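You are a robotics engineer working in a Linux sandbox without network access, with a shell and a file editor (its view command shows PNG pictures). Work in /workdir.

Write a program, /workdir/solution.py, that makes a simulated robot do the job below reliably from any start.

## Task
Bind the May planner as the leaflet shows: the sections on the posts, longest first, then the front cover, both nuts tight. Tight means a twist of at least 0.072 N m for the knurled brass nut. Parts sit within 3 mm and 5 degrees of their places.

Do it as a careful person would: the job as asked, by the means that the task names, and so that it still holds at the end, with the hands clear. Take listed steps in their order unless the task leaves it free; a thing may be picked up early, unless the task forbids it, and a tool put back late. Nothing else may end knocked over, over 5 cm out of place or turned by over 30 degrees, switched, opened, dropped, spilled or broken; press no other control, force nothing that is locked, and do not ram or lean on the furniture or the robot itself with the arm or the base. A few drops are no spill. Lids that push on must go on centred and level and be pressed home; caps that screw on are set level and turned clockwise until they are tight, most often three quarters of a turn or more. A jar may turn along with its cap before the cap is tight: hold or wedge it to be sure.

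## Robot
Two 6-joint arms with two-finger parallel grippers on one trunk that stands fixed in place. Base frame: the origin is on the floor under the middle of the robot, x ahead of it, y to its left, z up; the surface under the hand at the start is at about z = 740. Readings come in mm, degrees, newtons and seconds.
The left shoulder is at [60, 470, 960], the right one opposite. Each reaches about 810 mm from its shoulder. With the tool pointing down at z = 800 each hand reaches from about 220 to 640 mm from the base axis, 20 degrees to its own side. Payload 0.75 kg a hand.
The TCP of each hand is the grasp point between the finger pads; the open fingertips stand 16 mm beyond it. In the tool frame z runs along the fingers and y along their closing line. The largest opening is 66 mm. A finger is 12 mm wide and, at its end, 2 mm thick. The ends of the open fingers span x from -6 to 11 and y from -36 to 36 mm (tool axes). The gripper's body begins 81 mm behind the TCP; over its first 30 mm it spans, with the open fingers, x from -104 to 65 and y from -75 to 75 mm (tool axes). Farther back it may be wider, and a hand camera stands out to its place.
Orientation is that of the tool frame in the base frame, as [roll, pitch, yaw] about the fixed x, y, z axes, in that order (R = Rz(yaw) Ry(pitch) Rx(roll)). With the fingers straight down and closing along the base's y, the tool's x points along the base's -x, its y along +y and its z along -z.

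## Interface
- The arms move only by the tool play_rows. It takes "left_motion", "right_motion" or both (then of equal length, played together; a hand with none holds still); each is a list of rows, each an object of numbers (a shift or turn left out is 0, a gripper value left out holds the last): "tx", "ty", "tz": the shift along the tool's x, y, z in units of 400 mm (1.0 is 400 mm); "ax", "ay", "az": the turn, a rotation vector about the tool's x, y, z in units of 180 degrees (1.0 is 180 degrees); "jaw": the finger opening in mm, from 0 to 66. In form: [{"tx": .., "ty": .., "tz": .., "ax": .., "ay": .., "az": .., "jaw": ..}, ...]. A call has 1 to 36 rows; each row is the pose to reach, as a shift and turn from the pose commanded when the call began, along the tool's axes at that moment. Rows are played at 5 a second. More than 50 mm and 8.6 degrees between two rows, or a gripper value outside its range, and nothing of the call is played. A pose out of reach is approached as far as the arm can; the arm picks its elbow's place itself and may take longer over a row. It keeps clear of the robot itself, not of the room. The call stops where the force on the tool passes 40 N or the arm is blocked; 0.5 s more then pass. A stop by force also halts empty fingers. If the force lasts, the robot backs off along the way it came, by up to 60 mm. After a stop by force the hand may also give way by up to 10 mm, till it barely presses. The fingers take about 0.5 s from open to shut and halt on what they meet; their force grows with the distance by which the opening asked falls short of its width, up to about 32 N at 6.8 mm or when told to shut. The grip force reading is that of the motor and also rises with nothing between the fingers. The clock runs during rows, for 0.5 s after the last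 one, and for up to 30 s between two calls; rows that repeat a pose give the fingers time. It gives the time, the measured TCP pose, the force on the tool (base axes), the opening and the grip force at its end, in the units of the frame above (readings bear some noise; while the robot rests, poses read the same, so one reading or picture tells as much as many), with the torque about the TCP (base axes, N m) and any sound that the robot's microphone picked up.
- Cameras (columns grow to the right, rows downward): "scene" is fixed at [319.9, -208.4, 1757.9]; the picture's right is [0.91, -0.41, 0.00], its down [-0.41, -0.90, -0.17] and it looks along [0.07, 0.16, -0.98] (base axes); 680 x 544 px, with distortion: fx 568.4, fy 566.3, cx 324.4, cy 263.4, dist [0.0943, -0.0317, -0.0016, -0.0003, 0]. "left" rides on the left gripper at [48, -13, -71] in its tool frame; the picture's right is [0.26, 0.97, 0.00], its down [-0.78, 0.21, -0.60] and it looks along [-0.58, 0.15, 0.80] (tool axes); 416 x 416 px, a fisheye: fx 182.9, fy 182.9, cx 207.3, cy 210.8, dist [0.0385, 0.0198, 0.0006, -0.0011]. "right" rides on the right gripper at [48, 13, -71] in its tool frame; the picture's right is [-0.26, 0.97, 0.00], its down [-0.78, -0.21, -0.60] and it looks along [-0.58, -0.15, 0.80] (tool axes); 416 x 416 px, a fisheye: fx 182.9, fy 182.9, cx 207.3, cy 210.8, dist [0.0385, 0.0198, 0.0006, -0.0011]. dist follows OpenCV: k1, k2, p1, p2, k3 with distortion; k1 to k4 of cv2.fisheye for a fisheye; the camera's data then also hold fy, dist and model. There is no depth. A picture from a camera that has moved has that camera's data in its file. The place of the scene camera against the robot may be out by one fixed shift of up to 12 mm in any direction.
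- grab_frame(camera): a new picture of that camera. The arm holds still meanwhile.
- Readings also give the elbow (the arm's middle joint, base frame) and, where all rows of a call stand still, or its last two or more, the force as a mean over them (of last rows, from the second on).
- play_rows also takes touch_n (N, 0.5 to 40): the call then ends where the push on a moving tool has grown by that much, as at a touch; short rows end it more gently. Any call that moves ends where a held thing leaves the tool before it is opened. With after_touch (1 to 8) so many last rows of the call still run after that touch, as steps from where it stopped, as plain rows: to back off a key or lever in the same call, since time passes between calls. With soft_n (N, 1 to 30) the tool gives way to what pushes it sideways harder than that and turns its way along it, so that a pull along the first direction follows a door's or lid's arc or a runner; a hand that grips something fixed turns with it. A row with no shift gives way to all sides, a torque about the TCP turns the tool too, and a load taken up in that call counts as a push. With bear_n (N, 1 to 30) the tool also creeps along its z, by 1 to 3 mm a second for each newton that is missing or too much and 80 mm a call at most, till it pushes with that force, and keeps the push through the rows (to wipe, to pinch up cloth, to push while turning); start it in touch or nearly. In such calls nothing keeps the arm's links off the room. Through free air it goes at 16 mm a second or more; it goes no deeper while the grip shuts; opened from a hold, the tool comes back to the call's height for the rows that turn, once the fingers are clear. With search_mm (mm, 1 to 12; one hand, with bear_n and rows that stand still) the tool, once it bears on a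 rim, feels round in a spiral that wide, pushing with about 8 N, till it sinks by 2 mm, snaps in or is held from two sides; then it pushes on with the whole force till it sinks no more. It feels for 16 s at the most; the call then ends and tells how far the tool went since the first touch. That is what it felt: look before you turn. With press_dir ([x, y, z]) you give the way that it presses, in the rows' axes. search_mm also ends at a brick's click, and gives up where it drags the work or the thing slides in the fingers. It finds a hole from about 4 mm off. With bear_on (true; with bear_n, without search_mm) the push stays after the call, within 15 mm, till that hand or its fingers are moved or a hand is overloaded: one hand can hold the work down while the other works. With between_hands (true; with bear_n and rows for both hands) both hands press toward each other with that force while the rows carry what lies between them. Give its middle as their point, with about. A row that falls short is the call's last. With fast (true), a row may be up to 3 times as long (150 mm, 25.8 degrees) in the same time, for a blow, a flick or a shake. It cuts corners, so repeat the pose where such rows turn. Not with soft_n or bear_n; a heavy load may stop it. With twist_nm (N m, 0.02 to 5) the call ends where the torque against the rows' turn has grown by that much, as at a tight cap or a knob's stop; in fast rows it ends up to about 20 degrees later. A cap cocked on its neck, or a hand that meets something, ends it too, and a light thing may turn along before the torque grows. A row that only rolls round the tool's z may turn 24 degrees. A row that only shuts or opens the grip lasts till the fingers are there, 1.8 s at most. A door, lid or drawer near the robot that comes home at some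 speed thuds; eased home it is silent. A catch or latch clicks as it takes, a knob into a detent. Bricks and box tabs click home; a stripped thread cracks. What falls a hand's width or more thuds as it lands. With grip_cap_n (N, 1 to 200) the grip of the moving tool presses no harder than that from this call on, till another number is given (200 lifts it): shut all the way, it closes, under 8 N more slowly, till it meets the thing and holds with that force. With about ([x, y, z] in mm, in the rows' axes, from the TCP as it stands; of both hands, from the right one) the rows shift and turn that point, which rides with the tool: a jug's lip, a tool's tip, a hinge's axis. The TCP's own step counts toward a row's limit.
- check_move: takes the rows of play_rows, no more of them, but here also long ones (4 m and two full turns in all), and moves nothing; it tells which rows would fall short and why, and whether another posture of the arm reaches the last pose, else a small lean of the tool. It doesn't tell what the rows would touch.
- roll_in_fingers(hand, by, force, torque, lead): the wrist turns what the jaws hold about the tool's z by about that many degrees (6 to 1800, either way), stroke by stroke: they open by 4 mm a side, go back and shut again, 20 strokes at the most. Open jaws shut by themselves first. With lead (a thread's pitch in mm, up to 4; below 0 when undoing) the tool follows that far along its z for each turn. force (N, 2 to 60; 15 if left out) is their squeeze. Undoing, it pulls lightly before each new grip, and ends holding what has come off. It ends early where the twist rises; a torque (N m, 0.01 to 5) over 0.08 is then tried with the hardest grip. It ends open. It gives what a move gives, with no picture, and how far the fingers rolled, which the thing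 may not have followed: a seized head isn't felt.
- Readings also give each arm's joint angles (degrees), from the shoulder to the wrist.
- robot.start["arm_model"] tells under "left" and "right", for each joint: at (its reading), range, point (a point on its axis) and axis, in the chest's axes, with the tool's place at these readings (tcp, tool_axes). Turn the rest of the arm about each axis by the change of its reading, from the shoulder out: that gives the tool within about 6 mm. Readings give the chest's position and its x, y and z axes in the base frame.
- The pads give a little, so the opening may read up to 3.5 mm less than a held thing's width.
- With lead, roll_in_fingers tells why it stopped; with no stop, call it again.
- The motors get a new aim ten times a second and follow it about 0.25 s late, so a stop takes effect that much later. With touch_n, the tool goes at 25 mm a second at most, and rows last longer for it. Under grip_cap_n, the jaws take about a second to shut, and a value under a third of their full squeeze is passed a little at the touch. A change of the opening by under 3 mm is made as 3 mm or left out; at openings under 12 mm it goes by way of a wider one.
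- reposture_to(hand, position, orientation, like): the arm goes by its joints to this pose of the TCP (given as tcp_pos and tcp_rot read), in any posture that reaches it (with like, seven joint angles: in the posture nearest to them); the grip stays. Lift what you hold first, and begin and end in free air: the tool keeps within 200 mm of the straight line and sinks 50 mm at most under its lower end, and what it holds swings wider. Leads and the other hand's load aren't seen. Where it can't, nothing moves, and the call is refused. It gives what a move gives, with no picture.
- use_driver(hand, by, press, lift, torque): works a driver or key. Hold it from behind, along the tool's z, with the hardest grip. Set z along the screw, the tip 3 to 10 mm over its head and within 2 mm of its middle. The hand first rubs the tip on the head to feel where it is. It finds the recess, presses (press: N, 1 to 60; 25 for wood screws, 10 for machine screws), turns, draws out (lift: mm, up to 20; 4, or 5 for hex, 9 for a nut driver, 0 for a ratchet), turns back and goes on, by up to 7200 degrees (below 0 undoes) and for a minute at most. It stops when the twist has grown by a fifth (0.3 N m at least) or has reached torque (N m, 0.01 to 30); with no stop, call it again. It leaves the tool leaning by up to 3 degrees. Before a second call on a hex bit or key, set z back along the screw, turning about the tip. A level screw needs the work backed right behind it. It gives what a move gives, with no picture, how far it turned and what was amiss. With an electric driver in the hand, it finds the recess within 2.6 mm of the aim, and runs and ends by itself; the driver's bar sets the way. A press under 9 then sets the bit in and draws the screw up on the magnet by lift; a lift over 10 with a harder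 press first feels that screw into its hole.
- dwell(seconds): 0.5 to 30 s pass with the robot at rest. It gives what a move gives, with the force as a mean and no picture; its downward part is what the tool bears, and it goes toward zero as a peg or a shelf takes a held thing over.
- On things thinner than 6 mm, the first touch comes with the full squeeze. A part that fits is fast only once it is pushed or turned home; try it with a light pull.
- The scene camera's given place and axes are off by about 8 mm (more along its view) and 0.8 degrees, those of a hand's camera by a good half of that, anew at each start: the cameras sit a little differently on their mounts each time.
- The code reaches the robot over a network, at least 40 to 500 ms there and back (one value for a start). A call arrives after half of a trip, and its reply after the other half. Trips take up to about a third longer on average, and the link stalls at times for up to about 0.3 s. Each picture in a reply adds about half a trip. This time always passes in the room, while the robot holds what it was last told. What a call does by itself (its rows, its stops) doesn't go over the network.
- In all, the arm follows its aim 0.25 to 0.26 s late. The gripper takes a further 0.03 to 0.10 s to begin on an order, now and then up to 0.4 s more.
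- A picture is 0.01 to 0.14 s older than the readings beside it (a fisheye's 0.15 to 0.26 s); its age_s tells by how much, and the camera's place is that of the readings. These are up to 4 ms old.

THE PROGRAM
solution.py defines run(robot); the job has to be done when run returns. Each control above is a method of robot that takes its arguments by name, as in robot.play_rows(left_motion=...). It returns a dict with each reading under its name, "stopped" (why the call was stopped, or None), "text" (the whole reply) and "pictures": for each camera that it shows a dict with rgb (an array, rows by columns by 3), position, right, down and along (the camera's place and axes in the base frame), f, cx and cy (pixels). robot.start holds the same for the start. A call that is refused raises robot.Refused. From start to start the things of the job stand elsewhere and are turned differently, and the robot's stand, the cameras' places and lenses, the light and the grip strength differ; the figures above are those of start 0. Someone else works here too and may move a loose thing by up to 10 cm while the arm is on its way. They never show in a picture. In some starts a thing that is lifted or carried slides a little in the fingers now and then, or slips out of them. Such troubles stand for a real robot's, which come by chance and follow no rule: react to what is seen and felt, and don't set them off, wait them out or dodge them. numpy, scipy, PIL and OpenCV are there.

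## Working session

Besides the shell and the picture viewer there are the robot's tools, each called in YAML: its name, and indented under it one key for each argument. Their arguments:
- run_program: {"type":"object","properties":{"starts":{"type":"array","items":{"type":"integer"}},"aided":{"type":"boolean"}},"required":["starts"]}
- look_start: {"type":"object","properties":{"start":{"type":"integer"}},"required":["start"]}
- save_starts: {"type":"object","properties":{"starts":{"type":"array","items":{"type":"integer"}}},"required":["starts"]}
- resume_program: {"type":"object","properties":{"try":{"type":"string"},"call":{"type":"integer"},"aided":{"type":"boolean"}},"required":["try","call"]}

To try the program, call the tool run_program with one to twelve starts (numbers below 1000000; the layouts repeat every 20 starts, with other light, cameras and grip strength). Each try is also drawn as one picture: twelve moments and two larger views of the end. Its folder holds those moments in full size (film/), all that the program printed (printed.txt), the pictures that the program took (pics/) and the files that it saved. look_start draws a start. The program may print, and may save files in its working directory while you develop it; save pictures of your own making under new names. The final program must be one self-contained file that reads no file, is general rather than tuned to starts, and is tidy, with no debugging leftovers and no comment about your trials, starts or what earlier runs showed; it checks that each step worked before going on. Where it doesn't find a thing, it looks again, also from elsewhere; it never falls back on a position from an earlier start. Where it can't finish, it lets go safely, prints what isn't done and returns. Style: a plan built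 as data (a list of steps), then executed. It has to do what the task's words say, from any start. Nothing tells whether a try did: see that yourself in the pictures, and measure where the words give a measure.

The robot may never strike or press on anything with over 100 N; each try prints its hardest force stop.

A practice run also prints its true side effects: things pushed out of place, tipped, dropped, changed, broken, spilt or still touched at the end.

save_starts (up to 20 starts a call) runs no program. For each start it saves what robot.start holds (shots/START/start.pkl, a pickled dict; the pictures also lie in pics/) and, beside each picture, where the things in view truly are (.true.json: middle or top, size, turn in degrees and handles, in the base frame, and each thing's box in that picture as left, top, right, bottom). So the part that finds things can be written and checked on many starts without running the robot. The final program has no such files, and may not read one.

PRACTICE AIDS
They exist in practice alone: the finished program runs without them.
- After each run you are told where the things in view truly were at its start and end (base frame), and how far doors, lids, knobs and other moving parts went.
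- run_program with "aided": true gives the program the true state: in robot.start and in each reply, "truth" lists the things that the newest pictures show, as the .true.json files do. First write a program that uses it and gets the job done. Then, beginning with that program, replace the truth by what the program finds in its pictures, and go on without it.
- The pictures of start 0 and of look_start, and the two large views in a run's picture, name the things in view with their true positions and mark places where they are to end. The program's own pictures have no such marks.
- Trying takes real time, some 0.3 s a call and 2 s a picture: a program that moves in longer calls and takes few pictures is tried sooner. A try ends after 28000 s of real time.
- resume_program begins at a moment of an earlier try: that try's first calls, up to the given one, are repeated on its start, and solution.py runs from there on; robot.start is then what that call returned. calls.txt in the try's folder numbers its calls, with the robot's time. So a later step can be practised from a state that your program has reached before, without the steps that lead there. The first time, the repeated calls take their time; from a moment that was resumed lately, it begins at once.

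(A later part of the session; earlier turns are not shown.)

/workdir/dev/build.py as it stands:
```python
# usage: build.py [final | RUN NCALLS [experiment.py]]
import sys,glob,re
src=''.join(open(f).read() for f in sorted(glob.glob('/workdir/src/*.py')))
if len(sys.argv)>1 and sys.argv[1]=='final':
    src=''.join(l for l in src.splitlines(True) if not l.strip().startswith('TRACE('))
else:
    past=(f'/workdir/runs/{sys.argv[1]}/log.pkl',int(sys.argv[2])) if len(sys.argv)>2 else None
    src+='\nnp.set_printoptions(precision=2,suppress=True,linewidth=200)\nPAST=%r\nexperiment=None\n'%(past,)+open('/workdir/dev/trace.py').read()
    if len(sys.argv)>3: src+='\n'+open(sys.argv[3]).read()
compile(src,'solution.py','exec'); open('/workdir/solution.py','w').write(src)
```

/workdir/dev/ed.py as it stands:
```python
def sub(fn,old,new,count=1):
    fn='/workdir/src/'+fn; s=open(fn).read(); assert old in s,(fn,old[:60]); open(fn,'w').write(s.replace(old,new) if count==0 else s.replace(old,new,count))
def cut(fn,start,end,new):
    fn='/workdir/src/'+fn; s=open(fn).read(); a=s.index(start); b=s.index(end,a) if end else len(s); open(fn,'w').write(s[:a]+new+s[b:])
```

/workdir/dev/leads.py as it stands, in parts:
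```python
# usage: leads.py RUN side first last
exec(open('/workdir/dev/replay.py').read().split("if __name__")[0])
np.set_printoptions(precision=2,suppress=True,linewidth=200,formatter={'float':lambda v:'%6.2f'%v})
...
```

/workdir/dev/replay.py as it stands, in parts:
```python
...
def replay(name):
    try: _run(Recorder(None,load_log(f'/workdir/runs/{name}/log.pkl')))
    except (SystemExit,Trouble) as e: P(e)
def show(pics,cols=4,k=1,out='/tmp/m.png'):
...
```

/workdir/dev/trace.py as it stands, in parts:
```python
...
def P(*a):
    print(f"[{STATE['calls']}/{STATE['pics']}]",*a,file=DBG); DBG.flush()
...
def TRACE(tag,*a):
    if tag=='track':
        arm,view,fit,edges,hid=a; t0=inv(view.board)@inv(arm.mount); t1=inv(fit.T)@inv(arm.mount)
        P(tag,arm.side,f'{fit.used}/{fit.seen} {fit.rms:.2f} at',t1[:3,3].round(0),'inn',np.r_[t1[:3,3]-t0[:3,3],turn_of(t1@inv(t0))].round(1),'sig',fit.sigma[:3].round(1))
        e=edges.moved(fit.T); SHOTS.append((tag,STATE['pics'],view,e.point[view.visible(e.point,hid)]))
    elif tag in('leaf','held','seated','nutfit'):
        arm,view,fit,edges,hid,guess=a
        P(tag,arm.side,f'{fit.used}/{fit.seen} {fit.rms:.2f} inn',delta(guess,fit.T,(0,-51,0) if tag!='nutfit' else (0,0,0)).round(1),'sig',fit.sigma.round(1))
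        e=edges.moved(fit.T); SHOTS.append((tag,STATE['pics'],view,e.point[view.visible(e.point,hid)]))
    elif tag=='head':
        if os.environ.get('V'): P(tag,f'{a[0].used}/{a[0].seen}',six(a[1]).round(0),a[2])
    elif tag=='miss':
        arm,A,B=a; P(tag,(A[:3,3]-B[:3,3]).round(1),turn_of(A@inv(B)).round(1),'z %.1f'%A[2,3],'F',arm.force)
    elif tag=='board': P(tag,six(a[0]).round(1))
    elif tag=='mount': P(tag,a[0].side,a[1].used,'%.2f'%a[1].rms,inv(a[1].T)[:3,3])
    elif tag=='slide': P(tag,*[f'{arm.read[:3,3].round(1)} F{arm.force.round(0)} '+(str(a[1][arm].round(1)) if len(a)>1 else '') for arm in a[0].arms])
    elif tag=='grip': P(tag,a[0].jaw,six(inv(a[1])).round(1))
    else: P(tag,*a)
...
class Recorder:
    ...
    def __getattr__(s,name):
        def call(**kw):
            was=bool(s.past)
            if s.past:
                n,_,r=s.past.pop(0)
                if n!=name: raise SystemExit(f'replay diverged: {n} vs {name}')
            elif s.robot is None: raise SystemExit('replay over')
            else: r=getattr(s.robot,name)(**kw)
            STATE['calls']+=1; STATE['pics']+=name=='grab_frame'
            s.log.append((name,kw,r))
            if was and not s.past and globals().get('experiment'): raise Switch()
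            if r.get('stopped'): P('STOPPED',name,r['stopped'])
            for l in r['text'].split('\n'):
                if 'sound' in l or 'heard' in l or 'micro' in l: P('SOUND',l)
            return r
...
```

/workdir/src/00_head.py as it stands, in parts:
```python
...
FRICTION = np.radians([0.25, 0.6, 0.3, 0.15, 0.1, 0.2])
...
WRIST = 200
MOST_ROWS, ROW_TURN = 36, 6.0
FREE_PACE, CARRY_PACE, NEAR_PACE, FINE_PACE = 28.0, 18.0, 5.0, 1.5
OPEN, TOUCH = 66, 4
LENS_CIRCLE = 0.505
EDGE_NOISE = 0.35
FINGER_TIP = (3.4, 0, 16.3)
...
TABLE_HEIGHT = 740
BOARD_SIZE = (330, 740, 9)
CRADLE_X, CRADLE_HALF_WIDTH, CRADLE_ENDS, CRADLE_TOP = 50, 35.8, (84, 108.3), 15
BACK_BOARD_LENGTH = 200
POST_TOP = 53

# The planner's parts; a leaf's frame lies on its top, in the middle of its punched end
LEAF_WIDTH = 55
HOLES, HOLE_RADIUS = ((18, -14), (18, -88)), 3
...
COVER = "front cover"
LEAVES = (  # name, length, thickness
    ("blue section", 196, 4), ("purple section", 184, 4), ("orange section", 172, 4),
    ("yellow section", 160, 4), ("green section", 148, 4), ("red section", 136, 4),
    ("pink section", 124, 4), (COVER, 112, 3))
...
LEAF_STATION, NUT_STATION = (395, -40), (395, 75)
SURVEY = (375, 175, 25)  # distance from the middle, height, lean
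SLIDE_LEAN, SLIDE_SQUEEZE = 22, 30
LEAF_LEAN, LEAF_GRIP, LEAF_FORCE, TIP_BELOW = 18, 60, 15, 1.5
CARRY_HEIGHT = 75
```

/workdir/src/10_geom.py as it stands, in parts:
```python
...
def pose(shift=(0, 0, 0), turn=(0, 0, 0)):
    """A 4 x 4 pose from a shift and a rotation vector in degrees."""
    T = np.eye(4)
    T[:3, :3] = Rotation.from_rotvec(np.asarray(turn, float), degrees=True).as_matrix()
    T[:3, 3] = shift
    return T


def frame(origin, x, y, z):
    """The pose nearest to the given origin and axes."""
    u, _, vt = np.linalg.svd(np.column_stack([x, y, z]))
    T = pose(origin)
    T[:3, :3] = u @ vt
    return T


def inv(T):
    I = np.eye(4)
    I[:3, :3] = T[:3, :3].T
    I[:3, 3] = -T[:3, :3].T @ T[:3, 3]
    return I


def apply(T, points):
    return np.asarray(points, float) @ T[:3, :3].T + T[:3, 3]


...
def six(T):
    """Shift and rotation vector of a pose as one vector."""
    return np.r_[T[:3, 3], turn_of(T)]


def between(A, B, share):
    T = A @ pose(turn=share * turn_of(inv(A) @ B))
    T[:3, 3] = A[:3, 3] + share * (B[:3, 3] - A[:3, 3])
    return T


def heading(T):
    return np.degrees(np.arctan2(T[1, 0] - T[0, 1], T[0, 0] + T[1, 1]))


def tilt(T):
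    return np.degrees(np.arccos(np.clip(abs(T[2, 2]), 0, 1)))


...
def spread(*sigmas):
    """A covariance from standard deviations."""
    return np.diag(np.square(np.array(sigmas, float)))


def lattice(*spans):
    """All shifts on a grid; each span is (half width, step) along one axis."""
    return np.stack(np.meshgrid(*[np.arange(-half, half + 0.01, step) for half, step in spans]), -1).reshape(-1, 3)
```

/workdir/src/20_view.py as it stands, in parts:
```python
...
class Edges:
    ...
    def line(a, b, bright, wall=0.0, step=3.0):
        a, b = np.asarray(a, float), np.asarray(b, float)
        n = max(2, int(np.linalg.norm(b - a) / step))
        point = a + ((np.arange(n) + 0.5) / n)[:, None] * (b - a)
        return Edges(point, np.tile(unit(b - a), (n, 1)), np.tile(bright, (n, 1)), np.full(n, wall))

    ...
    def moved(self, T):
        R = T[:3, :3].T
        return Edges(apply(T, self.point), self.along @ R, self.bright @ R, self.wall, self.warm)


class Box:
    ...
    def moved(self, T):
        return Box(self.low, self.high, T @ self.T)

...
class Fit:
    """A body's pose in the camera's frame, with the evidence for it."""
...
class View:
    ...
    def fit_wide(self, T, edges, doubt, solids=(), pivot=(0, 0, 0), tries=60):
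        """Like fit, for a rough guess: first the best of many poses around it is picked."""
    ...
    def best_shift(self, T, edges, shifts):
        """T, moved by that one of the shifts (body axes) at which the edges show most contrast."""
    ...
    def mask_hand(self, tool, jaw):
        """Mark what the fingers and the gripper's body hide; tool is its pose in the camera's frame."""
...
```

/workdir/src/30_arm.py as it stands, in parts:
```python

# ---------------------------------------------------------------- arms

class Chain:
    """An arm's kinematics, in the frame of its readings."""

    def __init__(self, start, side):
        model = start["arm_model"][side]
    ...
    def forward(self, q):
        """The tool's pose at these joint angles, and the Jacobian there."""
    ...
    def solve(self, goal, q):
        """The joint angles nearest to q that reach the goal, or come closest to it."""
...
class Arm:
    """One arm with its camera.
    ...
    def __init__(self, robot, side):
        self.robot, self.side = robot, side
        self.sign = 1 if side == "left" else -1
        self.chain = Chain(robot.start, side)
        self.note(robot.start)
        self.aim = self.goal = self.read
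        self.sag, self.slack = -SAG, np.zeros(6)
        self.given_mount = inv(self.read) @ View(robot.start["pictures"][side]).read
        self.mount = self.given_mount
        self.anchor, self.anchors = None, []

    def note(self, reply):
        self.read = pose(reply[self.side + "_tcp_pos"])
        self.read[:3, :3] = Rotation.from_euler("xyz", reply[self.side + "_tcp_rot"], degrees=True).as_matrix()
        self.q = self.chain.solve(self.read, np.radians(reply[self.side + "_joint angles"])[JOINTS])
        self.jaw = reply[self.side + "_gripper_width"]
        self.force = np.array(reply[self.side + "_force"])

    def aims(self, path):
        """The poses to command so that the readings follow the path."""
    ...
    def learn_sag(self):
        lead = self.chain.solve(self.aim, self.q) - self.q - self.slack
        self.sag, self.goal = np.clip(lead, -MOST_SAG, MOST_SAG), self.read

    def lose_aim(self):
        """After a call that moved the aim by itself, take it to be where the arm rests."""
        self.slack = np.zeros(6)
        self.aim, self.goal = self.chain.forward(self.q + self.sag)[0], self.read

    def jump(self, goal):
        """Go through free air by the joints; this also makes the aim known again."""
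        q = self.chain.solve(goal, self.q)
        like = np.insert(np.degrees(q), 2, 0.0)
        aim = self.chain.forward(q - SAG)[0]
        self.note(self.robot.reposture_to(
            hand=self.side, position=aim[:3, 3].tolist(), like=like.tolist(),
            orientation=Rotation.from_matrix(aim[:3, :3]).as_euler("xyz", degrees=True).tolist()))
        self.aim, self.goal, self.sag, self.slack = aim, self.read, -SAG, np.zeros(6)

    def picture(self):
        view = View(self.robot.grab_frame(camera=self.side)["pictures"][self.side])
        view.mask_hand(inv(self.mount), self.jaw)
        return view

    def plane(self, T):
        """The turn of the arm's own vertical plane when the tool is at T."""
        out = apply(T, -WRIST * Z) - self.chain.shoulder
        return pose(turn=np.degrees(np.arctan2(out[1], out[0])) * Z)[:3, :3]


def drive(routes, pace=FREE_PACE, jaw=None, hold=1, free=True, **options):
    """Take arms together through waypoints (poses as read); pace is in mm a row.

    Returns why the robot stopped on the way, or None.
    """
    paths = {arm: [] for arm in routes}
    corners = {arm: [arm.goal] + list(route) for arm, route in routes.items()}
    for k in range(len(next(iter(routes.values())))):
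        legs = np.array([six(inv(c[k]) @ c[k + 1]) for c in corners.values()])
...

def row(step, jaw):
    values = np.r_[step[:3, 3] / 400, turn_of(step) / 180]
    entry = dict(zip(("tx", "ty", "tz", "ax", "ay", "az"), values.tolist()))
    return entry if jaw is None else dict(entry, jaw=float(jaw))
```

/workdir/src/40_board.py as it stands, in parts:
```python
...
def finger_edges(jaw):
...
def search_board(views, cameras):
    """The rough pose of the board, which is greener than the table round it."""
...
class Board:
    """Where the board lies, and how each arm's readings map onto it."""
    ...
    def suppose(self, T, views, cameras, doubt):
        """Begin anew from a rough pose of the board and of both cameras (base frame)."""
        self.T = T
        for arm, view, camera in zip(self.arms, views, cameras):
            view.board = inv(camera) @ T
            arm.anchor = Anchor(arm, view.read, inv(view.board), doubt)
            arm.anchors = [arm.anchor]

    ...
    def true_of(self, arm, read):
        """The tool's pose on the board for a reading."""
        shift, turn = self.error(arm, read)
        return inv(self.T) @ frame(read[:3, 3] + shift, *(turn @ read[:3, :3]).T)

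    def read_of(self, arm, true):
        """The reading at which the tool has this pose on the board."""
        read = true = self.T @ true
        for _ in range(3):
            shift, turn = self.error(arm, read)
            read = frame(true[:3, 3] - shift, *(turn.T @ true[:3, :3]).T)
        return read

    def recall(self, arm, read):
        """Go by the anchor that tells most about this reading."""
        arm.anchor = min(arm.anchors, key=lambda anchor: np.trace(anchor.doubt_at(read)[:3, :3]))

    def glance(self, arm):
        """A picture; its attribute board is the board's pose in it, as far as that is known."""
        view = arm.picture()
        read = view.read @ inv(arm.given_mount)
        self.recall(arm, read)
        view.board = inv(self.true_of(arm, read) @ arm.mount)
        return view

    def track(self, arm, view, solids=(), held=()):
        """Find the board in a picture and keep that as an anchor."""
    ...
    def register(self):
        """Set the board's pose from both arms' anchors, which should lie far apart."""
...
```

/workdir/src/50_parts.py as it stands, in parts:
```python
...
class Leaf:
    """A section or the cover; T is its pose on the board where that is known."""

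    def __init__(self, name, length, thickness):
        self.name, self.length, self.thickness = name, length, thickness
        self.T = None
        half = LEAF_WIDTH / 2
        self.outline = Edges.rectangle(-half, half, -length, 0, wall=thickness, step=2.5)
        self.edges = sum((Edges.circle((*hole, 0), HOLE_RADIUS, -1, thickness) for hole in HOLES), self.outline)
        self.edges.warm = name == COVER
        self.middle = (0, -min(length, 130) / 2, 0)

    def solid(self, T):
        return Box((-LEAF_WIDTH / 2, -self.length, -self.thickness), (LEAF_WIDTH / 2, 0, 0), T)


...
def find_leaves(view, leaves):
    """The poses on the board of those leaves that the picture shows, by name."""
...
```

```bash
cd /workdir; sed -n '/EXPERIMENT/,$p' runs/011_start0/dbg.txt | grep -v "^\[[0-9/]*\] held" | cut -c1-170
```

```text
[73/23] EXPERIMENT
[75/24] leaf right 198/199 0.24 inn [ 1.6  1.3  0.7  0.2 -0.2 -0.5] sig [0.  0.1 0.1 0.1 0.3 0. ]
[77/24] miss [-1.2 -0.7 -1.1] [-0.2  0.3  0.1] z 19.1 F [-1.2  0.4  1.4]
[78/24] miss [1.7 0.8 1.4] [ 0.3 -0.4  0. ] z 21.6 F [ 0.7  0.  -1.8]
[79/24] miss [-0.6 -0.3 -1.4] [-0.2  0.2  0.1] z 18.8 F [ 0.5 -0.5  1.6]
[80/24] grip 54.2 [  -1.3  -69.6    6.3 -117.8 -117.3  -17.5]
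[80/24] below 1.5 force 15
[81/25] in hand [   0.08  -69.8     6.2  -118.67 -116.17  -16.98]
[83/26] 4 z 4.399999999999977 54.2 [   0.07  -69.79    6.32 -118.73 -116.2   -16.84]
[85/27] 8 z 7.300000000000068 54.2 [   0.01  -69.56    6.24 -119.04 -116.51  -16.98]
[86/27] STOPPED play_rows stopped in row 1 (right hand): the held thing left the tool; the commanded pose is now the measured one
[87/28] 12 z 9.0 45.4 [   6.06  -70.78   15.98 -120.34 -114.44  -17.15]
[91/29] leaf right 182/190 0.18 inn [-16.3   0.8  -1.1   0.1  -0.9   1.2] sig [0.  0.1 0.1 0.1 0.2 0. ]
[93/29] miss [ 0.2 -0.2  1.2] [0.2 0.  0.1] z 20.5 F [-5.  -5.  13.7]
[94/29] grip 54.2 [   4.2  -68.    10.1 -118.1 -117.   -19.3]
[94/29] below 1.5 force 15
[95/30] in hand [   0.04  -69.18    9.38 -116.77 -118.87  -18.6 ]
[97/31] 4 z 2.900000000000091 54.2 [   0.09  -69.25    9.31 -116.64 -118.66  -18.55]
[99/32] 8 z 8.600000000000023 54.2 [   0.09  -69.25    9.28 -116.65 -118.67  -18.54]
[101/33] 12 z 11.0 54.2 [   0.11  -69.25    9.41 -116.65 -118.68  -18.5 ]
[103/34] 25 z 25.800000000000068 54.2 [   0.12  -69.26    9.43 -116.65 -118.68  -18.49]
[107/35] leaf right 198/199 0.19 inn [ 1.4 -0.  -0.1  0.1  0.1 -1.4] sig [0.  0.1 0.1 0.1 0.3 0. ]
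[109/35] miss [2.2 0.3 3.2] [ 0.3 -0.4 -0. ] z 20.4 F [-3.6 -5.4 14.7]
[110/35] miss [2.4 0.3 3.1] [ 0.3 -0.6 -0.1] z 20.3 F [-6.5 -9.3 24.7]
[111/35] miss [2.6 0.2 3. ] [ 0.4 -0.7 -0.1] z 20.2 F [ -7.8 -12.1  31.1]
[112/35] STOPPED play_rows stopped in row 1 (right hand): the force on the tool passed its limit at 42 N (the readings are from after the stop); the commanded pose is now
[112/35] miss [3.1 0.4 2.9] [ 0.3 -0.7  0.1] z 20.1 F [ 0.8 -0.9 -0.5]
[113/35] miss [3.3 0.8 3.1] [ 0.6 -0.3 -0.9] z 20.3 F [ 0.1 -4.4 14.1]
[115/35] grip 54.2 [   7.1  -69.     9.2 -117.6 -118.6  -20.1]
[115/35] below 3.5 force 15
[116/36] in hand [  -0.13  -69.69    8.7  -117.43 -119.24  -19.25]
[118/37] 4 z 0.20000000000004547 54.2 [  -0.06  -69.93    8.7  -117.12 -118.91  -19.16]
[120/38] 8 z 5.5 54.2 [  -0.09  -69.93    8.74 -117.17 -118.99  -19.25]
[122/39] 12 z 10.900000000000091 54.2 [  -0.09  -69.93    8.73 -117.16 -118.98  -19.26]
[124/40] 25 z 24.5 54.2 [  -0.09  -69.95    8.76 -117.17 -119.03  -19.34]
[128/41] leaf right 192/195 0.23 inn [ 4.8 -1.  -0.   0.  -0.1 -0.7] sig [0.  0.1 0.1 0.1 0.3 0. ]
[130/41] miss [0.5 0.3 0.4] [-0.   0.1 -0.2] z 17.6 F [0.6 1.1 0.4]
[131/41] grip 54.0 [   0.5  -68.1    7.1 -117.7 -117.4  -18.6]
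[131/41] below 3.5 force 25
[132/42] in hand [   0.02  -69.75    6.45 -118.29 -116.87  -17.96]
[134/43] 4 z 4.899999999999977 54.0 [  -0.01  -69.77    6.45 -118.31 -116.92  -18.08]
[136/44] 8 z 8.399999999999977 54.0 [  -0.    -69.76    6.43 -118.3  -116.93  -18.02]
[138/45] 12 z 11.299999999999955 54.0 [  -0.02  -69.77    6.46 -118.33 -116.98  -18.1 ]
[140/46] 25 z 25.100000000000023 54.0 [  -0.05  -69.77    6.19 -118.31 -117.05  -18.22]
[144/47] leaf right 196/201 0.26 inn [-1.2 -0.9  0.9  0.4  0.5  0.2] sig [0.  0.1 0.1 0.1 0.3 0. ]
[146/47] miss [1.7 0.4 1.3] [ 0.3 -0.2  0.2] z 21.2 F [-0.2  0.5  1.3]
[147/47] miss [0.5 0.2 0.4] [ 0.3 -0.3  0.1] z 20.3 F [0.3 0.2 1.2]
[148/47] grip 54.0 [  -0.   -68.4    8.2 -117.8 -117.5  -18.9]
[148/47] below 1.5 force 25
[149/48] in hand [   0.04  -70.31    8.13 -118.07 -116.53  -17.98]
[151/49] 4 z 4.5 54.0 [  -0.    -70.31    8.08 -118.12 -116.63  -18.09]
[153/50] 8 z 8.200000000000045 54.0 [   0.01  -70.32    8.1  -118.11 -116.62  -18.09]
[155/51] 12 z 11.700000000000045 54.0 [   0.02  -70.32    8.14 -118.08 -116.6   -18.08]
[157/52] 25 z 25.300000000000068 54.0 [   0.01  -70.33    8.03 -118.08 -116.66  -18.12]
[165/52] down5 
 [[ 0.   0.2  0.3 -0.5 -0.1 -0.1]
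 [-0.4 -0.7 -0.6 -0.6 -0.7 -0.5]
 [-2.9 -3.6 -3.1 -2.  -2.2 -3.3]
 [ 0.5  0.5  0.5  0.5  0.5  0.5]
 [ 0.7  0.7  0.8  0.8  0.7  0.8]
 [ 0.  -0.1 -0.1 -0.1  0.1 -0.1]] 
 sd of steps [0.2  0.15 0.45 0.01 0.09 0.24]
[179/52] down1 
 [[-0.5  0.  -0.5 -0.1 -0.2  0.   0.4 -0.3  0.2 -0.5 -0.5  0.2 -0.4 -0.5]
 [-0.6 -0.6 -0.5 -0.5 -0.5 -0.5 -0.6 -0.5 -0.4 -0.5 -0.5 -0.5 -0.5 -0.3]
 [-3.2 -3.8 -3.5 -4.  -3.2 -2.8 -3.4 -3.4 -3.2 -3.1 -3.1 -3.5 -3.5 -3.5]
 [ 0.5  0.5  0.5  0.5  0.5  0.5  0.5  0.5  0.5  0.5  0.5  0.5  0.5  0.5]
 [ 0.8  0.7  0.7  0.7  0.8  0.8  0.8  0.8  0.7  0.8  0.8  0.7  0.7  0.8]
 [-0.1 -0.1 -0.1 -0.1 -0.  -0.  -0.1 -0.1  0.   0.1 -0.  -0.1 -0.1 -0. ]] 
 sd of steps [0.48 0.09 0.37 0.   0.06 0.07]
[187/52] zero 
 [[-0.6 -0.7 -0.8 -0.8 -1.1 -1.2 -1.3 -1.3]
 [-0.3 -0.3 -0.3 -0.3 -0.4 -0.4 -0.3 -0.3]
 [-3.6 -3.7 -3.8 -4.  -4.  -4.1 -4.2 -4.3]
 [ 0.5  0.5  0.5  0.5  0.5  0.5  0.5  0.5]
 [ 0.8  0.8  0.9  0.9  0.9  0.9  0.9  1. ]
 [-0.  -0.  -0.1 -0.1 -0.1 -0.1 -0.1 -0.1]] 
 sd of steps [0.11 0.07 0.04 0.   0.04 0.02]
[201/52] down1 x4rows 
 [[-1.  -0.4 -0.7 -0.3 -0.7 -1.1 -0.6 -0.9 -1.  -1.4 -1.2 -0.9 -1.8 -1.8]
 [-0.4 -0.6 -0.5 -0.4 -0.4 -0.3 -0.4 -0.3 -0.3 -0.3 -0.3 -0.3 -0.2 -0.1]
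 [-3.4 -3.4 -3.4 -3.1 -3.3 -3.5 -2.9 -3.4 -2.7 -3.  -3.7 -3.4 -3.7 -3.9]
 [ 0.5  0.5  0.5  0.5  0.5  0.5  0.4  0.5  0.5  0.5  0.5  0.5  0.5  0.5]
 [ 0.8  0.8  0.8  0.8  0.7  0.9  0.7  0.8  0.8  0.8  0.8  0.8  0.8  1. ]
 [-0.  -0.  -0.  -0.   0.  -0.1  0.  -0.  -0.  -0.  -0.  -0.   0.1 -0. ]] 
 sd of steps [0.39 0.06 0.44 0.05 0.11 0.06]
[215/52] down.3 
 [[-1.8 -1.6 -2.1 -1.9 -2.  -1.9 -1.9 -1.3 -1.4 -1.5 -1.6 -1.7 -1.5 -1.6]
 [-0.1 -0.2 -0.2 -0.3 -0.3 -0.1 -0.1 -0.2 -0.2 -0.1 -0.1 -0.2 -0.3 -0.3]
 [-3.7 -3.5 -3.8 -3.8 -3.6 -3.6 -3.6 -4.3 -4.1 -4.  -3.8 -4.1 -4.  -3.9]
 [ 0.5  0.5  0.5  0.5  0.5  0.5  0.5  0.5  0.5  0.5  0.5  0.5  0.5  0.5]
 [ 1.   0.9  1.   0.9  0.9  1.   1.   0.9  0.9  0.9  1.   1.   0.9  0.9]
 [-0.  -0.1 -0.  -0.1 -0.1 -0.1 -0.1 -0.1 -0.1 -0.1 -0.1 -0.1 -0.1 -0.1]] 
 sd of steps [0.21 0.09 0.27 0.   0.06 0.02]
[229/52] down1 touch 
 [[-1.8 -1.2 -0.7 -1.2 -1.4 -1.  -1.  -0.9 -1.3 -1.3 -1.6 -1.7 -2.2 -2.1]
 [-0.2 -0.2 -0.3 -0.1 -0.1 -0.2 -0.5 -0.6 -0.5 -0.4 -0.3 -0.4 -0.2 -0.3]
 [-3.  -3.1 -2.6 -3.2 -2.4 -2.2 -3.  -2.6 -2.8 -3.  -3.1 -2.7 -2.4 -2.8]
 [ 0.5  0.5  0.5  0.5  0.5  0.4  0.4  0.4  0.4  0.4  0.4  0.4  0.4  0.4]
 [ 0.9  0.9  0.7  0.7  0.7  0.7  0.8  0.8  0.8  0.7  0.7  0.7  0.7  0.7]
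 [-0.1 -0.1 -0.1 -0.1 -0.1  0.1  0.2  0.2 -0.  -0.1 -0.1  0.   0.1 -0.1]] 
 sd of steps [0.25 0.14 0.44 0.03 0.04 0.12]
```

```bash
cd /workdir; cp -r src /tmp/src_010; python - <<'E'
exec(open('/workdir/dev/lib.py').read())
s=pickle.load(open('/workdir/shots/0/start.pkl','rb'))
c=Chain(s,'left'); I=inv(c.tool)
print(apply(I,c.points).round(1)); print((c.axes@c.tool[:3,:3]).round(2)); print(np.degrees(c.limits).round(0).T)
E
python - <<'E'
exec(open('/workdir/dev/ed.py').read())
cut('30_arm.py','    def lose_aim(self):','    def jump(','''    def lose_aim(self):
        """After a stop the robot aims at the place where the tool is."""
        self.aim = self.goal = self.read
        self.slack = np.clip(-self.sag, -FRICTION, FRICTION)

    def reaches(self, goal):
        miss = six(inv(goal) @ self.chain.forward(self.chain.solve(goal, self.q))[0])
        return np.linalg.norm(miss[:3]) < 3 and np.linalg.norm(miss[3:]) < 2

    def nudge(self, point, shift, turn):
        """Shift a point that rides with the tool a little, and turn it about the vertical.

        All but the way down is left to the wrist, whose joints stick far less than the others.
        """
        (x, y, z), spin = point - apply(self.read, -WRIST * Z), np.radians(turn)
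        swing = np.array([(spin * x - shift[1]) / z, (spin * y + shift[0]) / z, spin])
        down = min(0, shift[2] - swing[0] * y + swing[1] * x)
        wrist = apply(self.aim, -WRIST * Z)
        aim = pose(wrist + down * Z, np.degrees(swing)) @ pose(-wrist) @ self.aim
        count = 1 + int(np.linalg.norm(shift) / FINE_PACE)
        play({self: [between(self.aim, aim, (k + 1) / count) for k in range(count)] + [aim]})
        self.goal = self.read

    def grip(self, jaw, **options):
        play({self: [self.aim] * 6}, jaw, **options)
        self.goal = self.read

''')
cut('30_arm.py','def drive(','def row(','''def drive(routes, pace=FREE_PACE, jaw=None, free=True):
    """Take arms together through waypoints (poses as read); pace is in mm a row.

    A free move touches nothing, so it comes to rest and shows how far the arm sags.
    """
    paths = {arm: [] for arm in routes}
    corners = {arm: [arm.goal] + list(route) for arm, route in routes.items()}
    for k in range(len(next(iter(routes.values())))):
        legs = np.array([six(inv(c[k]) @ c[k + 1]) for c in corners.values()])
        count = int(np.ceil(max(np.linalg.norm(legs[:, :3], axis=1).max() / pace,
                                np.linalg.norm(legs[:, 3:], axis=1).max() / ROW_TURN, 1)))
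        for arm, c in corners.items():
            paths[arm] += [between(c[k], c[k + 1], (i + 1) / count) for i in range(count)]
    play({arm: arm.aims(path + path[-1:] * REST_ROWS * free) for arm, path in paths.items()}, jaw)
    if free:
        for arm in routes:
            arm.learn_sag()


def play(aims, jaw=None, **options):
    """Command each arm's poses, one a row."""
    robot = next(iter(aims)).robot
    for first in range(0, len(next(iter(aims.values()))), MOST_ROWS):
        parts = {arm: poses[first:first + MOST_ROWS] for arm, poses in aims.items()}
        reply = robot.play_rows(**options, **{arm.side + "_motion": [row(inv(arm.aim) @ T, jaw) for T in part]
                                              for arm, part in parts.items()})
        for arm, part in parts.items():
            arm.aim = part[-1]
            arm.note(reply)
            if reply["stopped"]:
                arm.lose_aim()
        if reply["stopped"]:
            raise Setback(reply["stopped"])


''')
sub('30_arm.py','''# ---------------------------------------------------------------- arms
''','''# ---------------------------------------------------------------- arms

class Setback(Exception):
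    """Something went wrong that another attempt may put right."""

''')
sub('30_arm.py','''        view.mask_hand(inv(self.mount), self.jaw)
''','''        view.mask_hand(inv(self.mount), self.jaw)
        self.read = view.read @ inv(self.given_mount)
''')
sub('00_head.py','MOST_ROWS, ROW_TURN = 36, 6.0','MOST_ROWS, REST_ROWS, ROW_TURN = 36, 3, 6.0')
sub('00_head.py','OPEN, TOUCH = 66, 4','OPEN, TOUCH = 66, 4\nATTEMPTS = 5')
sub('00_head.py','LEAF_LEAN, LEAF_GRIP, LEAF_FORCE, TIP_BELOW = 18, 60, 15, 1.5\nCARRY_HEIGHT = 75','LEAF_LEAN, LEAF_GRIP, LEAF_FORCE, TIP_BELOW = 18, 60, 18, 0.5\nCARRY_HEIGHT = 90')
sub('40_board.py','''        read = view.read @ inv(arm.given_mount)
        self.recall(arm, read)
        view.board = inv(self.true_of(arm, read) @ arm.mount)''','''        self.recall(arm, arm.read)
        view.board = inv(self.true_of(arm, arm.read) @ arm.mount)''')
E
cat > src/60_job.py <<'E'


# ---------------------------------------------------------------- the job

def hand(arm, point, lean, at=(0, 0, 0), roll=0):
    """The tool leaning to its own side, with its point 'at' on the given point; unrolled, it closes along x."""
    s, c = np.sin(np.radians(lean)), np.cos(np.radians(lean))
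    T = frame(point, (0, -arm.sign * c, s), -arm.sign * X, (0, -arm.sign * s, -c))
    return T @ pose(turn=roll * Z) @ pose(-np.asarray(at, float))


def raised(T, height):
    return pose(height * Z) @ T


def expect(holds, otherwise):
    if not holds:
        raise Setback(otherwise)


class Job:
    """The steps of the job. Poses are in the board's frame."""

    def __init__(self, robot):
        self.robot = robot
        self.arms = self.left, self.right = Arm(robot, "left"), Arm(robot, "right")
        self.board = Board(self.arms)
        self.leaves = {entry[0]: Leaf(*entry) for entry in LEAVES}
        self.stack = []
        self.home = None

    # -- moving

    def where(self, arm):
        return self.board.true_of(arm, arm.read)

    def go(self, arm, *poses, **options):
        drive({arm: [self.board.read_of(arm, T) for T in poses]}, **options)

    def go_both(self, place, **options):
        drive({arm: [self.board.read_of(arm, place(arm))] for arm in self.arms}, **options)

    def rise(self, arm, height):
        """Lift the tool straight up to a height over the board."""
        T = self.where(arm)
        if T[2, 3] < height - 3:
            self.go(arm, raised(T, min(14, height - T[2, 3])), pace=NEAR_PACE, free=False)
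            self.go(arm, raised(T, height - T[2, 3]), pace=CARRY_PACE)

    def travel(self, arm, T, **options):
        """Go to T over the top of everything on the board."""
        expect(arm.reaches(self.board.read_of(arm, T)), "a place is out of the arm's reach")
        self.rise(arm, CARRY_HEIGHT)
        self.go(arm, raised(T, max(0, CARRY_HEIGHT - T[2, 3])), T, pace=CARRY_PACE, **options)

    def lower(self, arm, goal, point, gate=0.0, within=0.45, span=0):
        """Let the tool down to the goal step by step, keeping its point over its place there.

        The last 'gate' mm are begun only once all within 'span' of the point is in line.
        It ends early where the tool meets something, and returns how far short that is.
        """
        target, unloaded, waits, lag = apply(goal, point), arm.force[2], 0, 0
        for _ in range(60):
            now = self.where(arm)
            miss, yaw = apply(now, point) - target, heading(now @ inv(goal))
            push = arm.force[2] - unloaded
            TRACE("lower", arm, miss, yaw, push, lag)
            if miss[2] < 0.4 or push > 3 * TOUCH or (push > TOUCH and lag > 2):
                break
            room, gain = miss[2] - gate, 1.0
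            if room > 0.6:
                down, gain = min(room, 3.5), 1.0 if gate else 0.5
            elif room < -1.5:
                down, gain = min(miss[2], 1.5), 0.5
            elif np.linalg.norm(miss[:2]) + span * abs(np.radians(yaw)) < within or waits > 7:
                down = min(miss[2], 1.5)
            else:
                down, waits = 0, waits + 1
            before = arm.read[2, 3]
            arm.nudge(apply(arm.read, point), self.board.T[:3, :3] @ np.r_[-gain * miss[:2], -down], -gain * yaw)
            lag = max(0, 0.8 * lag + down - (before - arm.read[2, 3]))
        return miss[2]

    # -- looking

    def solids(self):
        return [leaf.solid(leaf.T) for leaf in self.leaves.values() if leaf.T is not None]

    def survey_pose(self, arm):
        out, height, lean = SURVEY
        return hand(arm, (0, arm.sign * out, height), lean)

    def note_leaves(self, view):
        """Note the loose leaves that a picture shows."""
        for name, T in find_leaves(view, self.leaves.values()).items():
            if self.leaves[name] not in self.stack:
                self.leaves[name].T = T

    def look(self, arm):
        view = self.board.glance(arm)
        self.board.track(arm, view, self.solids())
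        return view

    def sight_board(self):
        """Search for the board in a picture from each hand."""
        if self.left.anchor:
            views = [self.board.glance(arm) for arm in self.arms]
            cameras, doubt = [self.board.T @ inv(view.board) for view in views], spread(10, 10, 4, 1.5, 1.5, 2)
        else:
            views = [arm.picture() for arm in self.arms]
            cameras, doubt = [view.read for view in views], spread(22, 22, 8, 4, 4, 5)
        guess = search_board(views, cameras)
        if guess is None:
            return False
        self.board.suppose(guess, views, cameras, doubt)
        if not all([self.board.track(arm, view, self.solids()) for arm, view in zip(self.arms, views)]):
            return False
        self.board.register()
        TRACE("board", self.board.T)
        for view in views:
            self.note_leaves(view)
        return True

    def survey(self, shift=np.eye(4)):
        """Find the board anew from over both its ends; shift is how it should have moved."""
        for lift in (0, 40, 80):
            self.go_both(lambda arm: shift @ raised(self.survey_pose(arm), lift), jaw=OPEN)
            before = self.board.T @ shift
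            if self.sight_board():
                return
            shift = inv(self.board.T) @ before
        raise Setback("the binding board can't be made out")

    # -- the board

    def find_board(self):
        out, height, lean = SURVEY
        for x, lift in ((470, 30), (400, 80), (520, 80)):
            for arm in self.arms:
                arm.anchor = None
                arm.jump(hand(arm, (x, arm.sign * out - 30, TABLE_HEIGHT + height + lift), lean))
            if self.sight_board():
                return
        raise Setback("the binding board isn't to be seen")

    def calibrate_cameras(self):
        """Find where each camera sits on its hand, from its fingers' outline over the bare table."""
        waiting = list(self.arms)
        for x, out in ((0, 90), (60, 110), (-60, 70)):
            fits = {arm: Fit(inv(arm.given_mount), spread(5, 5, 6, 0.35, 0.35, 0.35), 0, 0, 0) for arm in waiting}
            for jaw in (OPEN, 44):
                self.go_both(lambda arm: hand(arm, (x, arm.sign * (BOARD_SIZE[1] / 2 + out), 80), 0), jaw=jaw)
                for arm, fit in fits.items():
                    view, edges = arm.picture(), finger_edges(arm.jaw)
                    view.free = view.lens
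                    T = fit.T if fit.used else view.best_shift(fit.T, edges[::2], lattice((16, 2), (16, 2), (20, 2)))
                    fits[arm] = view.fit(T, edges, fit.cov, (5, 3, 2, 2))
            for arm, fit in fits.items():
                TRACE("mount", arm, fit)
                if fit.share > 0.8 and fit.rms < 0.3:
                    arm.mount = inv(fit.T)
                    waiting.remove(arm)
            if not waiting:
                self.survey()
                self.home = self.board.T
                return
        raise Setback("a hand's camera can't be calibrated")

    def slide_board(self, place):
        """Take the board between both hands by its ends and slide it over the table."""
        goal = self.home if place is None else pose((*place, self.board.T[2, 3]))
        for _ in range(3):
            self.carry_board(goal)
            self.survey(inv(self.board.T) @ goal)
            miss = six(inv(goal) @ self.board.T)
            if np.linalg.norm(miss[:2]) < 14 and abs(miss[5]) < 3:
                return
        raise Setback("the board won't slide to its place")

    def carry_board(self, goal):
        """Press the pad of each hand's outer finger on an end of the board and take it along."""
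        start, table = self.board.T, -BOARD_SIZE[2]

        def pad(arm, gap, z):
            tip = FINGER_TIP + arm.sign * OPEN / 2 * Y
            return hand(arm, (0, arm.sign * (BOARD_SIZE[1] / 2 + gap), z), SLIDE_LEAN, tip, 90 * arm.sign)

        self.go_both(lambda arm: pad(arm, 14, 60), jaw=OPEN)
        self.go_both(lambda arm: pad(arm, 14, table + 16), pace=NEAR_PACE)
        self.go_both(lambda arm: pad(arm, 14, table + 6), pace=3)
        floor = dict.fromkeys(self.arms, table + 6)
        for _ in range(6):
            if all(arm.force[2] > TOUCH for arm in self.arms):
                break
            for arm in self.arms:
                floor[arm] -= 2 * (arm.force[2] <= TOUCH)
            self.go_both(lambda arm: pad(arm, 14, floor[arm]), pace=2, free=False)
            TRACE("slide", self)
        self.go_both(lambda arm: pad(arm, -SLIDE_SQUEEZE, floor[arm] + 3), pace=4, free=False)
        TRACE("slide", self)
        grip = {arm: inv(start) @ arm.read for arm in self.arms}
        lead = {arm: (arm.goal - arm.read)[:3, 3] for arm in self.arms}
        count = int(np.ceil(np.linalg.norm(goal[:2, 3] - start[:2, 3]) / 20))
        for k in range(count + 1):
            T = between(start, goal, min(1, (k + 1) / count))
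            drive({arm: [pose(lead[arm]) @ T @ grip[arm]] for arm in self.arms}, pace=4, free=False)
            miss = {arm: (T @ grip[arm] - arm.read)[:3, 3] for arm in self.arms}
            TRACE("slide", self, miss)
            for arm in self.arms:
                along = np.mean([m[1] for m in miss.values()])
                lead[arm] += 0.7 * np.clip((miss[arm][0], along, miss[arm][2] + arm.force[2] / 8), -8, 8)
        drive({arm: [pose(10 * arm.sign * goal[:3, 1] + 2 * Z) @ arm.read] for arm in self.arms}, pace=4, free=False)
        TRACE("slide", self)
        drive({arm: [raised(arm.goal, 70)] for arm in self.arms}, pace=CARRY_PACE)

    # -- the leaves

    def seat(self, leaf):
        """The leaf's pose on top of the stack."""
        top = CRADLE_TOP + sum(other.thickness for other in self.stack) + leaf.thickness
        return pose((CRADLE_X, BACK_BOARD_LENGTH / 2, top))

    @staticmethod
    def hover(leaf, gap):
        """The leaf's pose with its underside this far over the posts."""
        return pose((CRADLE_X, BACK_BOARD_LENGTH / 2, POST_TOP + gap + leaf.thickness))

    @staticmethod
    def grasp(arm, leaf):
        """The tool's pose in the leaf's frame."""
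        return hand(arm, (0, -LEAF_GRIP, -leaf.thickness - TIP_BELOW), LEAF_LEAN, FINGER_TIP)

    def sight_posts(self):
        """While the cradle is still bare, learn which readings put each hand over the posts."""
        leaf = self.leaves[COVER]
        for arm in self.arms:
            for gap in (60, 8):
                self.go(arm, self.hover(leaf, gap) @ self.grasp(arm, leaf), pace=CARRY_PACE)
                expect(self.board.track(arm, self.board.glance(arm), self.solids()), "the cradle isn't to be seen")
            self.travel(arm, self.survey_pose(arm))

    def search_leaf(self, leaf):
        """Look for a leaf from over all parts of the board."""
        for x, out, height in SEARCH:
            for arm in self.arms:
                if leaf.T is None:
                    self.travel(arm, hand(arm, (x, arm.sign * out, height), SURVEY[2]), jaw=OPEN)
                    self.note_leaves(self.look(arm))
                    self.travel(arm, self.survey_pose(arm))
        expect(leaf.T is not None, f"the {leaf.name} isn't to be seen")

    def bind(self, name):
        leaf = self.leaves[name]
        self.search_leaf(leaf)
        arm = self.left if apply(leaf.T, leaf.middle)[1] > 40 else self.right
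        self.pick_leaf(arm, leaf)
        self.thread_leaf(arm, leaf)
        self.release_leaf(arm, leaf)
        self.travel(arm, self.survey_pose(arm))

    def pick_leaf(self, arm, leaf):
        grasp, T, leaf.T = self.grasp(arm, leaf), leaf.T, None
        self.travel(arm, raised(T @ grasp, 65), jaw=OPEN)
        for height, doubt in ((24, spread(6, 6, 4, 2, 2, 3)), (8, spread(2, 2, 1.5, 1, 1, 1))):
            view = self.board.glance(arm)
            fit = view.fit_wide(view.board @ T, leaf.edges, doubt, pivot=leaf.middle)
            TRACE("leaf", arm, view, fit, leaf.edges, (), view.board @ T)
            expect(fit.used > 60 and fit.share > 0.7, f"the {leaf.name} isn't where it was")
            T = inv(view.board) @ fit.T
            self.go(arm, raised(T @ grasp, height), pace=NEAR_PACE)
        self.lower(arm, T @ grasp, FINGER_TIP, gate=5, within=1.5)
        arm.grip(LEAF_WIDTH - 10, grip_cap_n=LEAF_FORCE)
        expect(abs(arm.jaw - LEAF_WIDTH) < 3.5, f"the fingers missed the {leaf.name}")
        arm.load, arm.held, arm.source = leaf, inv(self.where(arm)) @ T, T
        TRACE("grip", arm, arm.held)
        self.rise(arm, CARRY_HEIGHT)

    def watch_leaf(self, arm, leaf):
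        """Measure how the leaf sits in the fingers, and where they are; returns the leaf's pose."""
        expect(abs(arm.jaw - LEAF_WIDTH) < 3.5, f"the {leaf.name} slipped out")
        view, guess = self.board.glance(arm), inv(arm.mount) @ arm.held
        for doubt in (spread(1, 2, 1.5, 2, 1, 1), spread(2, 8, 3, 8, 3, 3)):
            fit = view.fit_wide(guess, leaf.edges, doubt, pivot=(0, -LEAF_GRIP, 0))
            TRACE("held", arm, view, fit, leaf.edges, (), guess)
            if fit.used > 50 and fit.share > 0.7:
                arm.held = arm.mount @ fit.T
                self.board.track(arm, view, self.solids(), [leaf.solid(arm.held)])
                return self.where(arm) @ arm.held
        raise Setback(f"the {leaf.name} can't be made out in the fingers")

    def thread_leaf(self, arm, leaf):
        """Bring the leaf's holes over the tips of the posts."""
        middle = np.r_[np.mean(HOLES, 0), 0]
        self.go(arm, self.hover(leaf, 28) @ inv(arm.held), pace=CARRY_PACE)
        self.watch_leaf(arm, leaf)
        for _ in range(ATTEMPTS):
            self.go(arm, self.hover(leaf, 22) @ inv(arm.held), self.hover(leaf, 9) @ inv(arm.held), pace=3)
            if tilt(self.watch_leaf(arm, leaf)) < 2.5:
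                self.lower(arm, self.hover(leaf, -5) @ inv(arm.held), apply(arm.held, middle), gate=6.5, span=37)
                holes = apply(self.watch_leaf(arm, leaf), [(*hole, -leaf.thickness) for hole in HOLES])
                TRACE("holes", holes - POSTS)
                if holes[:, 2].max() < POST_TOP - 2.5 and abs(holes - POSTS)[:, :2].max() < HOLE_RADIUS:
                    return
            self.rise(arm, CARRY_HEIGHT)
        raise Setback(f"the {leaf.name} won't go on the posts")

    def release_leaf(self, arm, leaf):
        """Run the leaf down the posts, let it go and see that it lies on the stack."""
        seat, held = self.seat(leaf), arm.held
        below = max(0, -apply(inv(held), FINGER_TIP)[2] - leaf.thickness + 1.5)
        self.lower(arm, raised(seat, below + 0.5) @ inv(held), apply(held, np.r_[np.mean(HOLES, 0), 0]))
        arm.grip(OPEN)
        arm.load = None
        self.go(arm, self.hover(leaf, 9) @ inv(held), pace=NEAR_PACE)
        view = self.board.glance(arm)
        self.board.track(arm, view, self.solids() + [leaf.solid(seat)])
        fit = view.fit(view.board @ seat, leaf.edges, spread(1, 1, 1.5, 1, 1, 1), (4, 3, 2), pivot=leaf.middle)
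        TRACE("seated", arm, view, fit, leaf.edges, (), view.board @ seat)
        leaf.T = inv(view.board) @ fit.T
        miss = apply(leaf.T, leaf.middle) - apply(seat, leaf.middle)
        expect(fit.share > 0.5 and abs(miss).max() < 3, f"the {leaf.name} doesn't lie on the stack")
        self.stack.append(leaf)

    # -- after a setback

    def recover(self):
        """Put down what a hand still holds and take both hands out of the way."""
        for arm in self.arms:
            if arm.load and abs(arm.jaw - arm.load.width) < 3.5:
                down = arm.source @ inv(arm.held)
                self.travel(arm, raised(down, 12))
                self.lower(arm, down, FINGER_TIP)
            arm.grip(OPEN)
            arm.load = None
            if arm.anchor:
                self.travel(arm, self.survey_pose(arm))
E
cat > src/90_run.py <<'E'


PLAN = [
    ("find the binding board", Job.find_board),
    ("calibrate the cameras", Job.calibrate_cameras),
    ("bring the board within both hands' reach", Job.slide_board, LEAF_STATION),
    ("sight the posts", Job.sight_posts),
    *[(f"put the {name} on the posts", Job.bind, name) for name, _, _ in LEAVES],
]


def attempt(robot, step, *arguments):
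    """Try a step once; returns what went wrong, or None."""
    try:
        step(*arguments)
    except (Setback, robot.Refused) as setback:
        TRACE("SETBACK", setback)
        return str(setback)
    return None


def run(robot):
    job = Job(robot)
    for done, (title, step, *arguments) in enumerate(PLAN):
        TRACE("step", title)
        for _ in range(ATTEMPTS):
            fault = attempt(robot, step, job, *arguments)
            if fault is None:
                break
            print(f"Trying to {title}: {fault}")
            attempt(robot, job.recover)
        else:
            print("Not done:", "; ".join(entry[0] for entry in PLAN[done:]))
            return
    print("The planner is bound.")
E
python - <<'E'
exec(open('/workdir/dev/ed.py').read())
sub('00_head.py','POST_TOP = 53','POST_TOP = 53\nPOSTS = np.array([(68, 86, POST_TOP), (68, 12, POST_TOP)])')
sub('00_head.py','SLIDE_LEAN, SLIDE_SQUEEZE','SEARCH = ((0, 375, 175), (0, 180, 150), (-90, 300, 130), (90, 300, 130), (0, 460, 150))\nSLIDE_LEAN, SLIDE_SQUEEZE')
sub('30_arm.py','''        self.anchor, self.anchors = None, []
''','''        self.anchor, self.anchors = None, []
        self.load = self.held = self.source = None
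''')
sub('50_parts.py','''    """A section or the cover; T is its pose on the board where that is known."""

''','''    """A section or the cover; T is its pose on the board where that is known."""

    width = LEAF_WIDTH

''')
s=open('/workdir/dev/trace.py').read()
s=s.replace("    elif tag=='board'","    elif tag=='lower':\n        arm,miss,yaw,push,lag=a; P('  low',miss.round(1),'yaw %.2f push %.1f lag %.1f'%(yaw,push,lag))\n    elif tag=='holes': P(tag,a[0].round(1).ravel())\n    elif tag=='board'")
open('/workdir/dev/trace.py','w').write(s)
s=open('/workdir/dev/replay.py').read().replace("(SystemExit,Trouble)","SystemExit"); open('/workdir/dev/replay.py','w').write(s)
E
python dev/build.py
```

```text
[[ 268.1  338.7  100.7]
 [ 268.8  339.5   52.7]
 [ 185.9  234.4 -222.3]
 [  62.    78.1 -207.3]
 [  -0.1   -0.  -199.7]
 [   0.     0.   -94.9]]
[[-0.01 -0.02  1.  ]
 [-0.78  0.62 -0.  ]
 [-0.78  0.62 -0.  ]
 [ 0.62  0.78 -0.08]
 [-0.78  0.62  0.  ]
 [-0.    0.   -1.  ]]
[[-175. -104.    2. -175. -105. -175.]
 [ 175.   70.  178.  175.  126.  175.]]
```

run_program:
  starts: [0]

```text
start 0: the program ran to its end; ended at 761 s after 420 calls; force stops 0; side effects: none; picture: runs/012_start0/film.png
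truly, at the start (base frame, mm): blue planner section middle [397.0, 230.0, 760.0], turned -90.0 degrees; purple planner section middle [313.0, -280.0, 760.0], turned -90.0 degrees; orange planner section middle [483.0, -280.0, 760.0], turned -90.0 degrees; yellow planner section middle [567.0, 230.0, 760.0], turned -90.0 degrees; green planner section middle [312.0, 230.0, 760.0], turned -90.0 degrees; red planner section middle [568.0, -280.0, 760.0], turned -90.0 degrees; pink planner section middle [398.0, -280.0, 760.0], turned -90.0 degrees; planner front cover middle [482.0, 230.0, 759.0], turned -90.0 degrees; knurled brass nut middle [380.0, 15.0, 755.0], turned 90.0 degrees; knurled brass nut middle [380.0, -65.0, 755.0], turned 90.0 degrees; binding board middle [440.0, -25.0, 752.0], turned -90.0 degrees; planner back board middle [490.0, -25.0, 781.0], turned -90.0 degrees
truly, at the end (base frame, mm): blue planner section middle [450.0, -37.0, 766.0], turned -90.0 degrees; purple planner section middle [450.0, -31.0, 770.0], turned -90.0 degrees; orange planner section middle [450.0, -25.0, 774.0], turned -90.0 degrees; yellow planner section middle [450.0, -19.0, 778.0], turned -90.0 degrees; green planner section middle [451.0, -13.0, 782.0], turned -90.0 degrees; red planner section middle [450.0, -7.0, 786.0], turned -90.0 degrees; pink planner section middle [451.0, -1.0, 790.0], turned -90.0 degrees; planner front cover middle [451.0, 5.0, 793.0], turned -90.0 degrees; knurled brass nut middle [341.0, 1.0, 755.0], turned 90.0 degrees; knurled brass nut middle [341.0, -79.0, 755.0], turned 90.0 degrees; planner back board middle [451.0, -39.0, 781.0], turned -90.0 degrees; binding board middle [401.0, -39.0, 752.0], turned -90.0 degrees
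Trying to put the blue section on the posts: stopped in row 5 (left hand): the held thing left the tool; the commanded pose is now the measured one
Trying to put the front cover on the posts: the front cover can't be made out in the fingers
The planner is bound.
```

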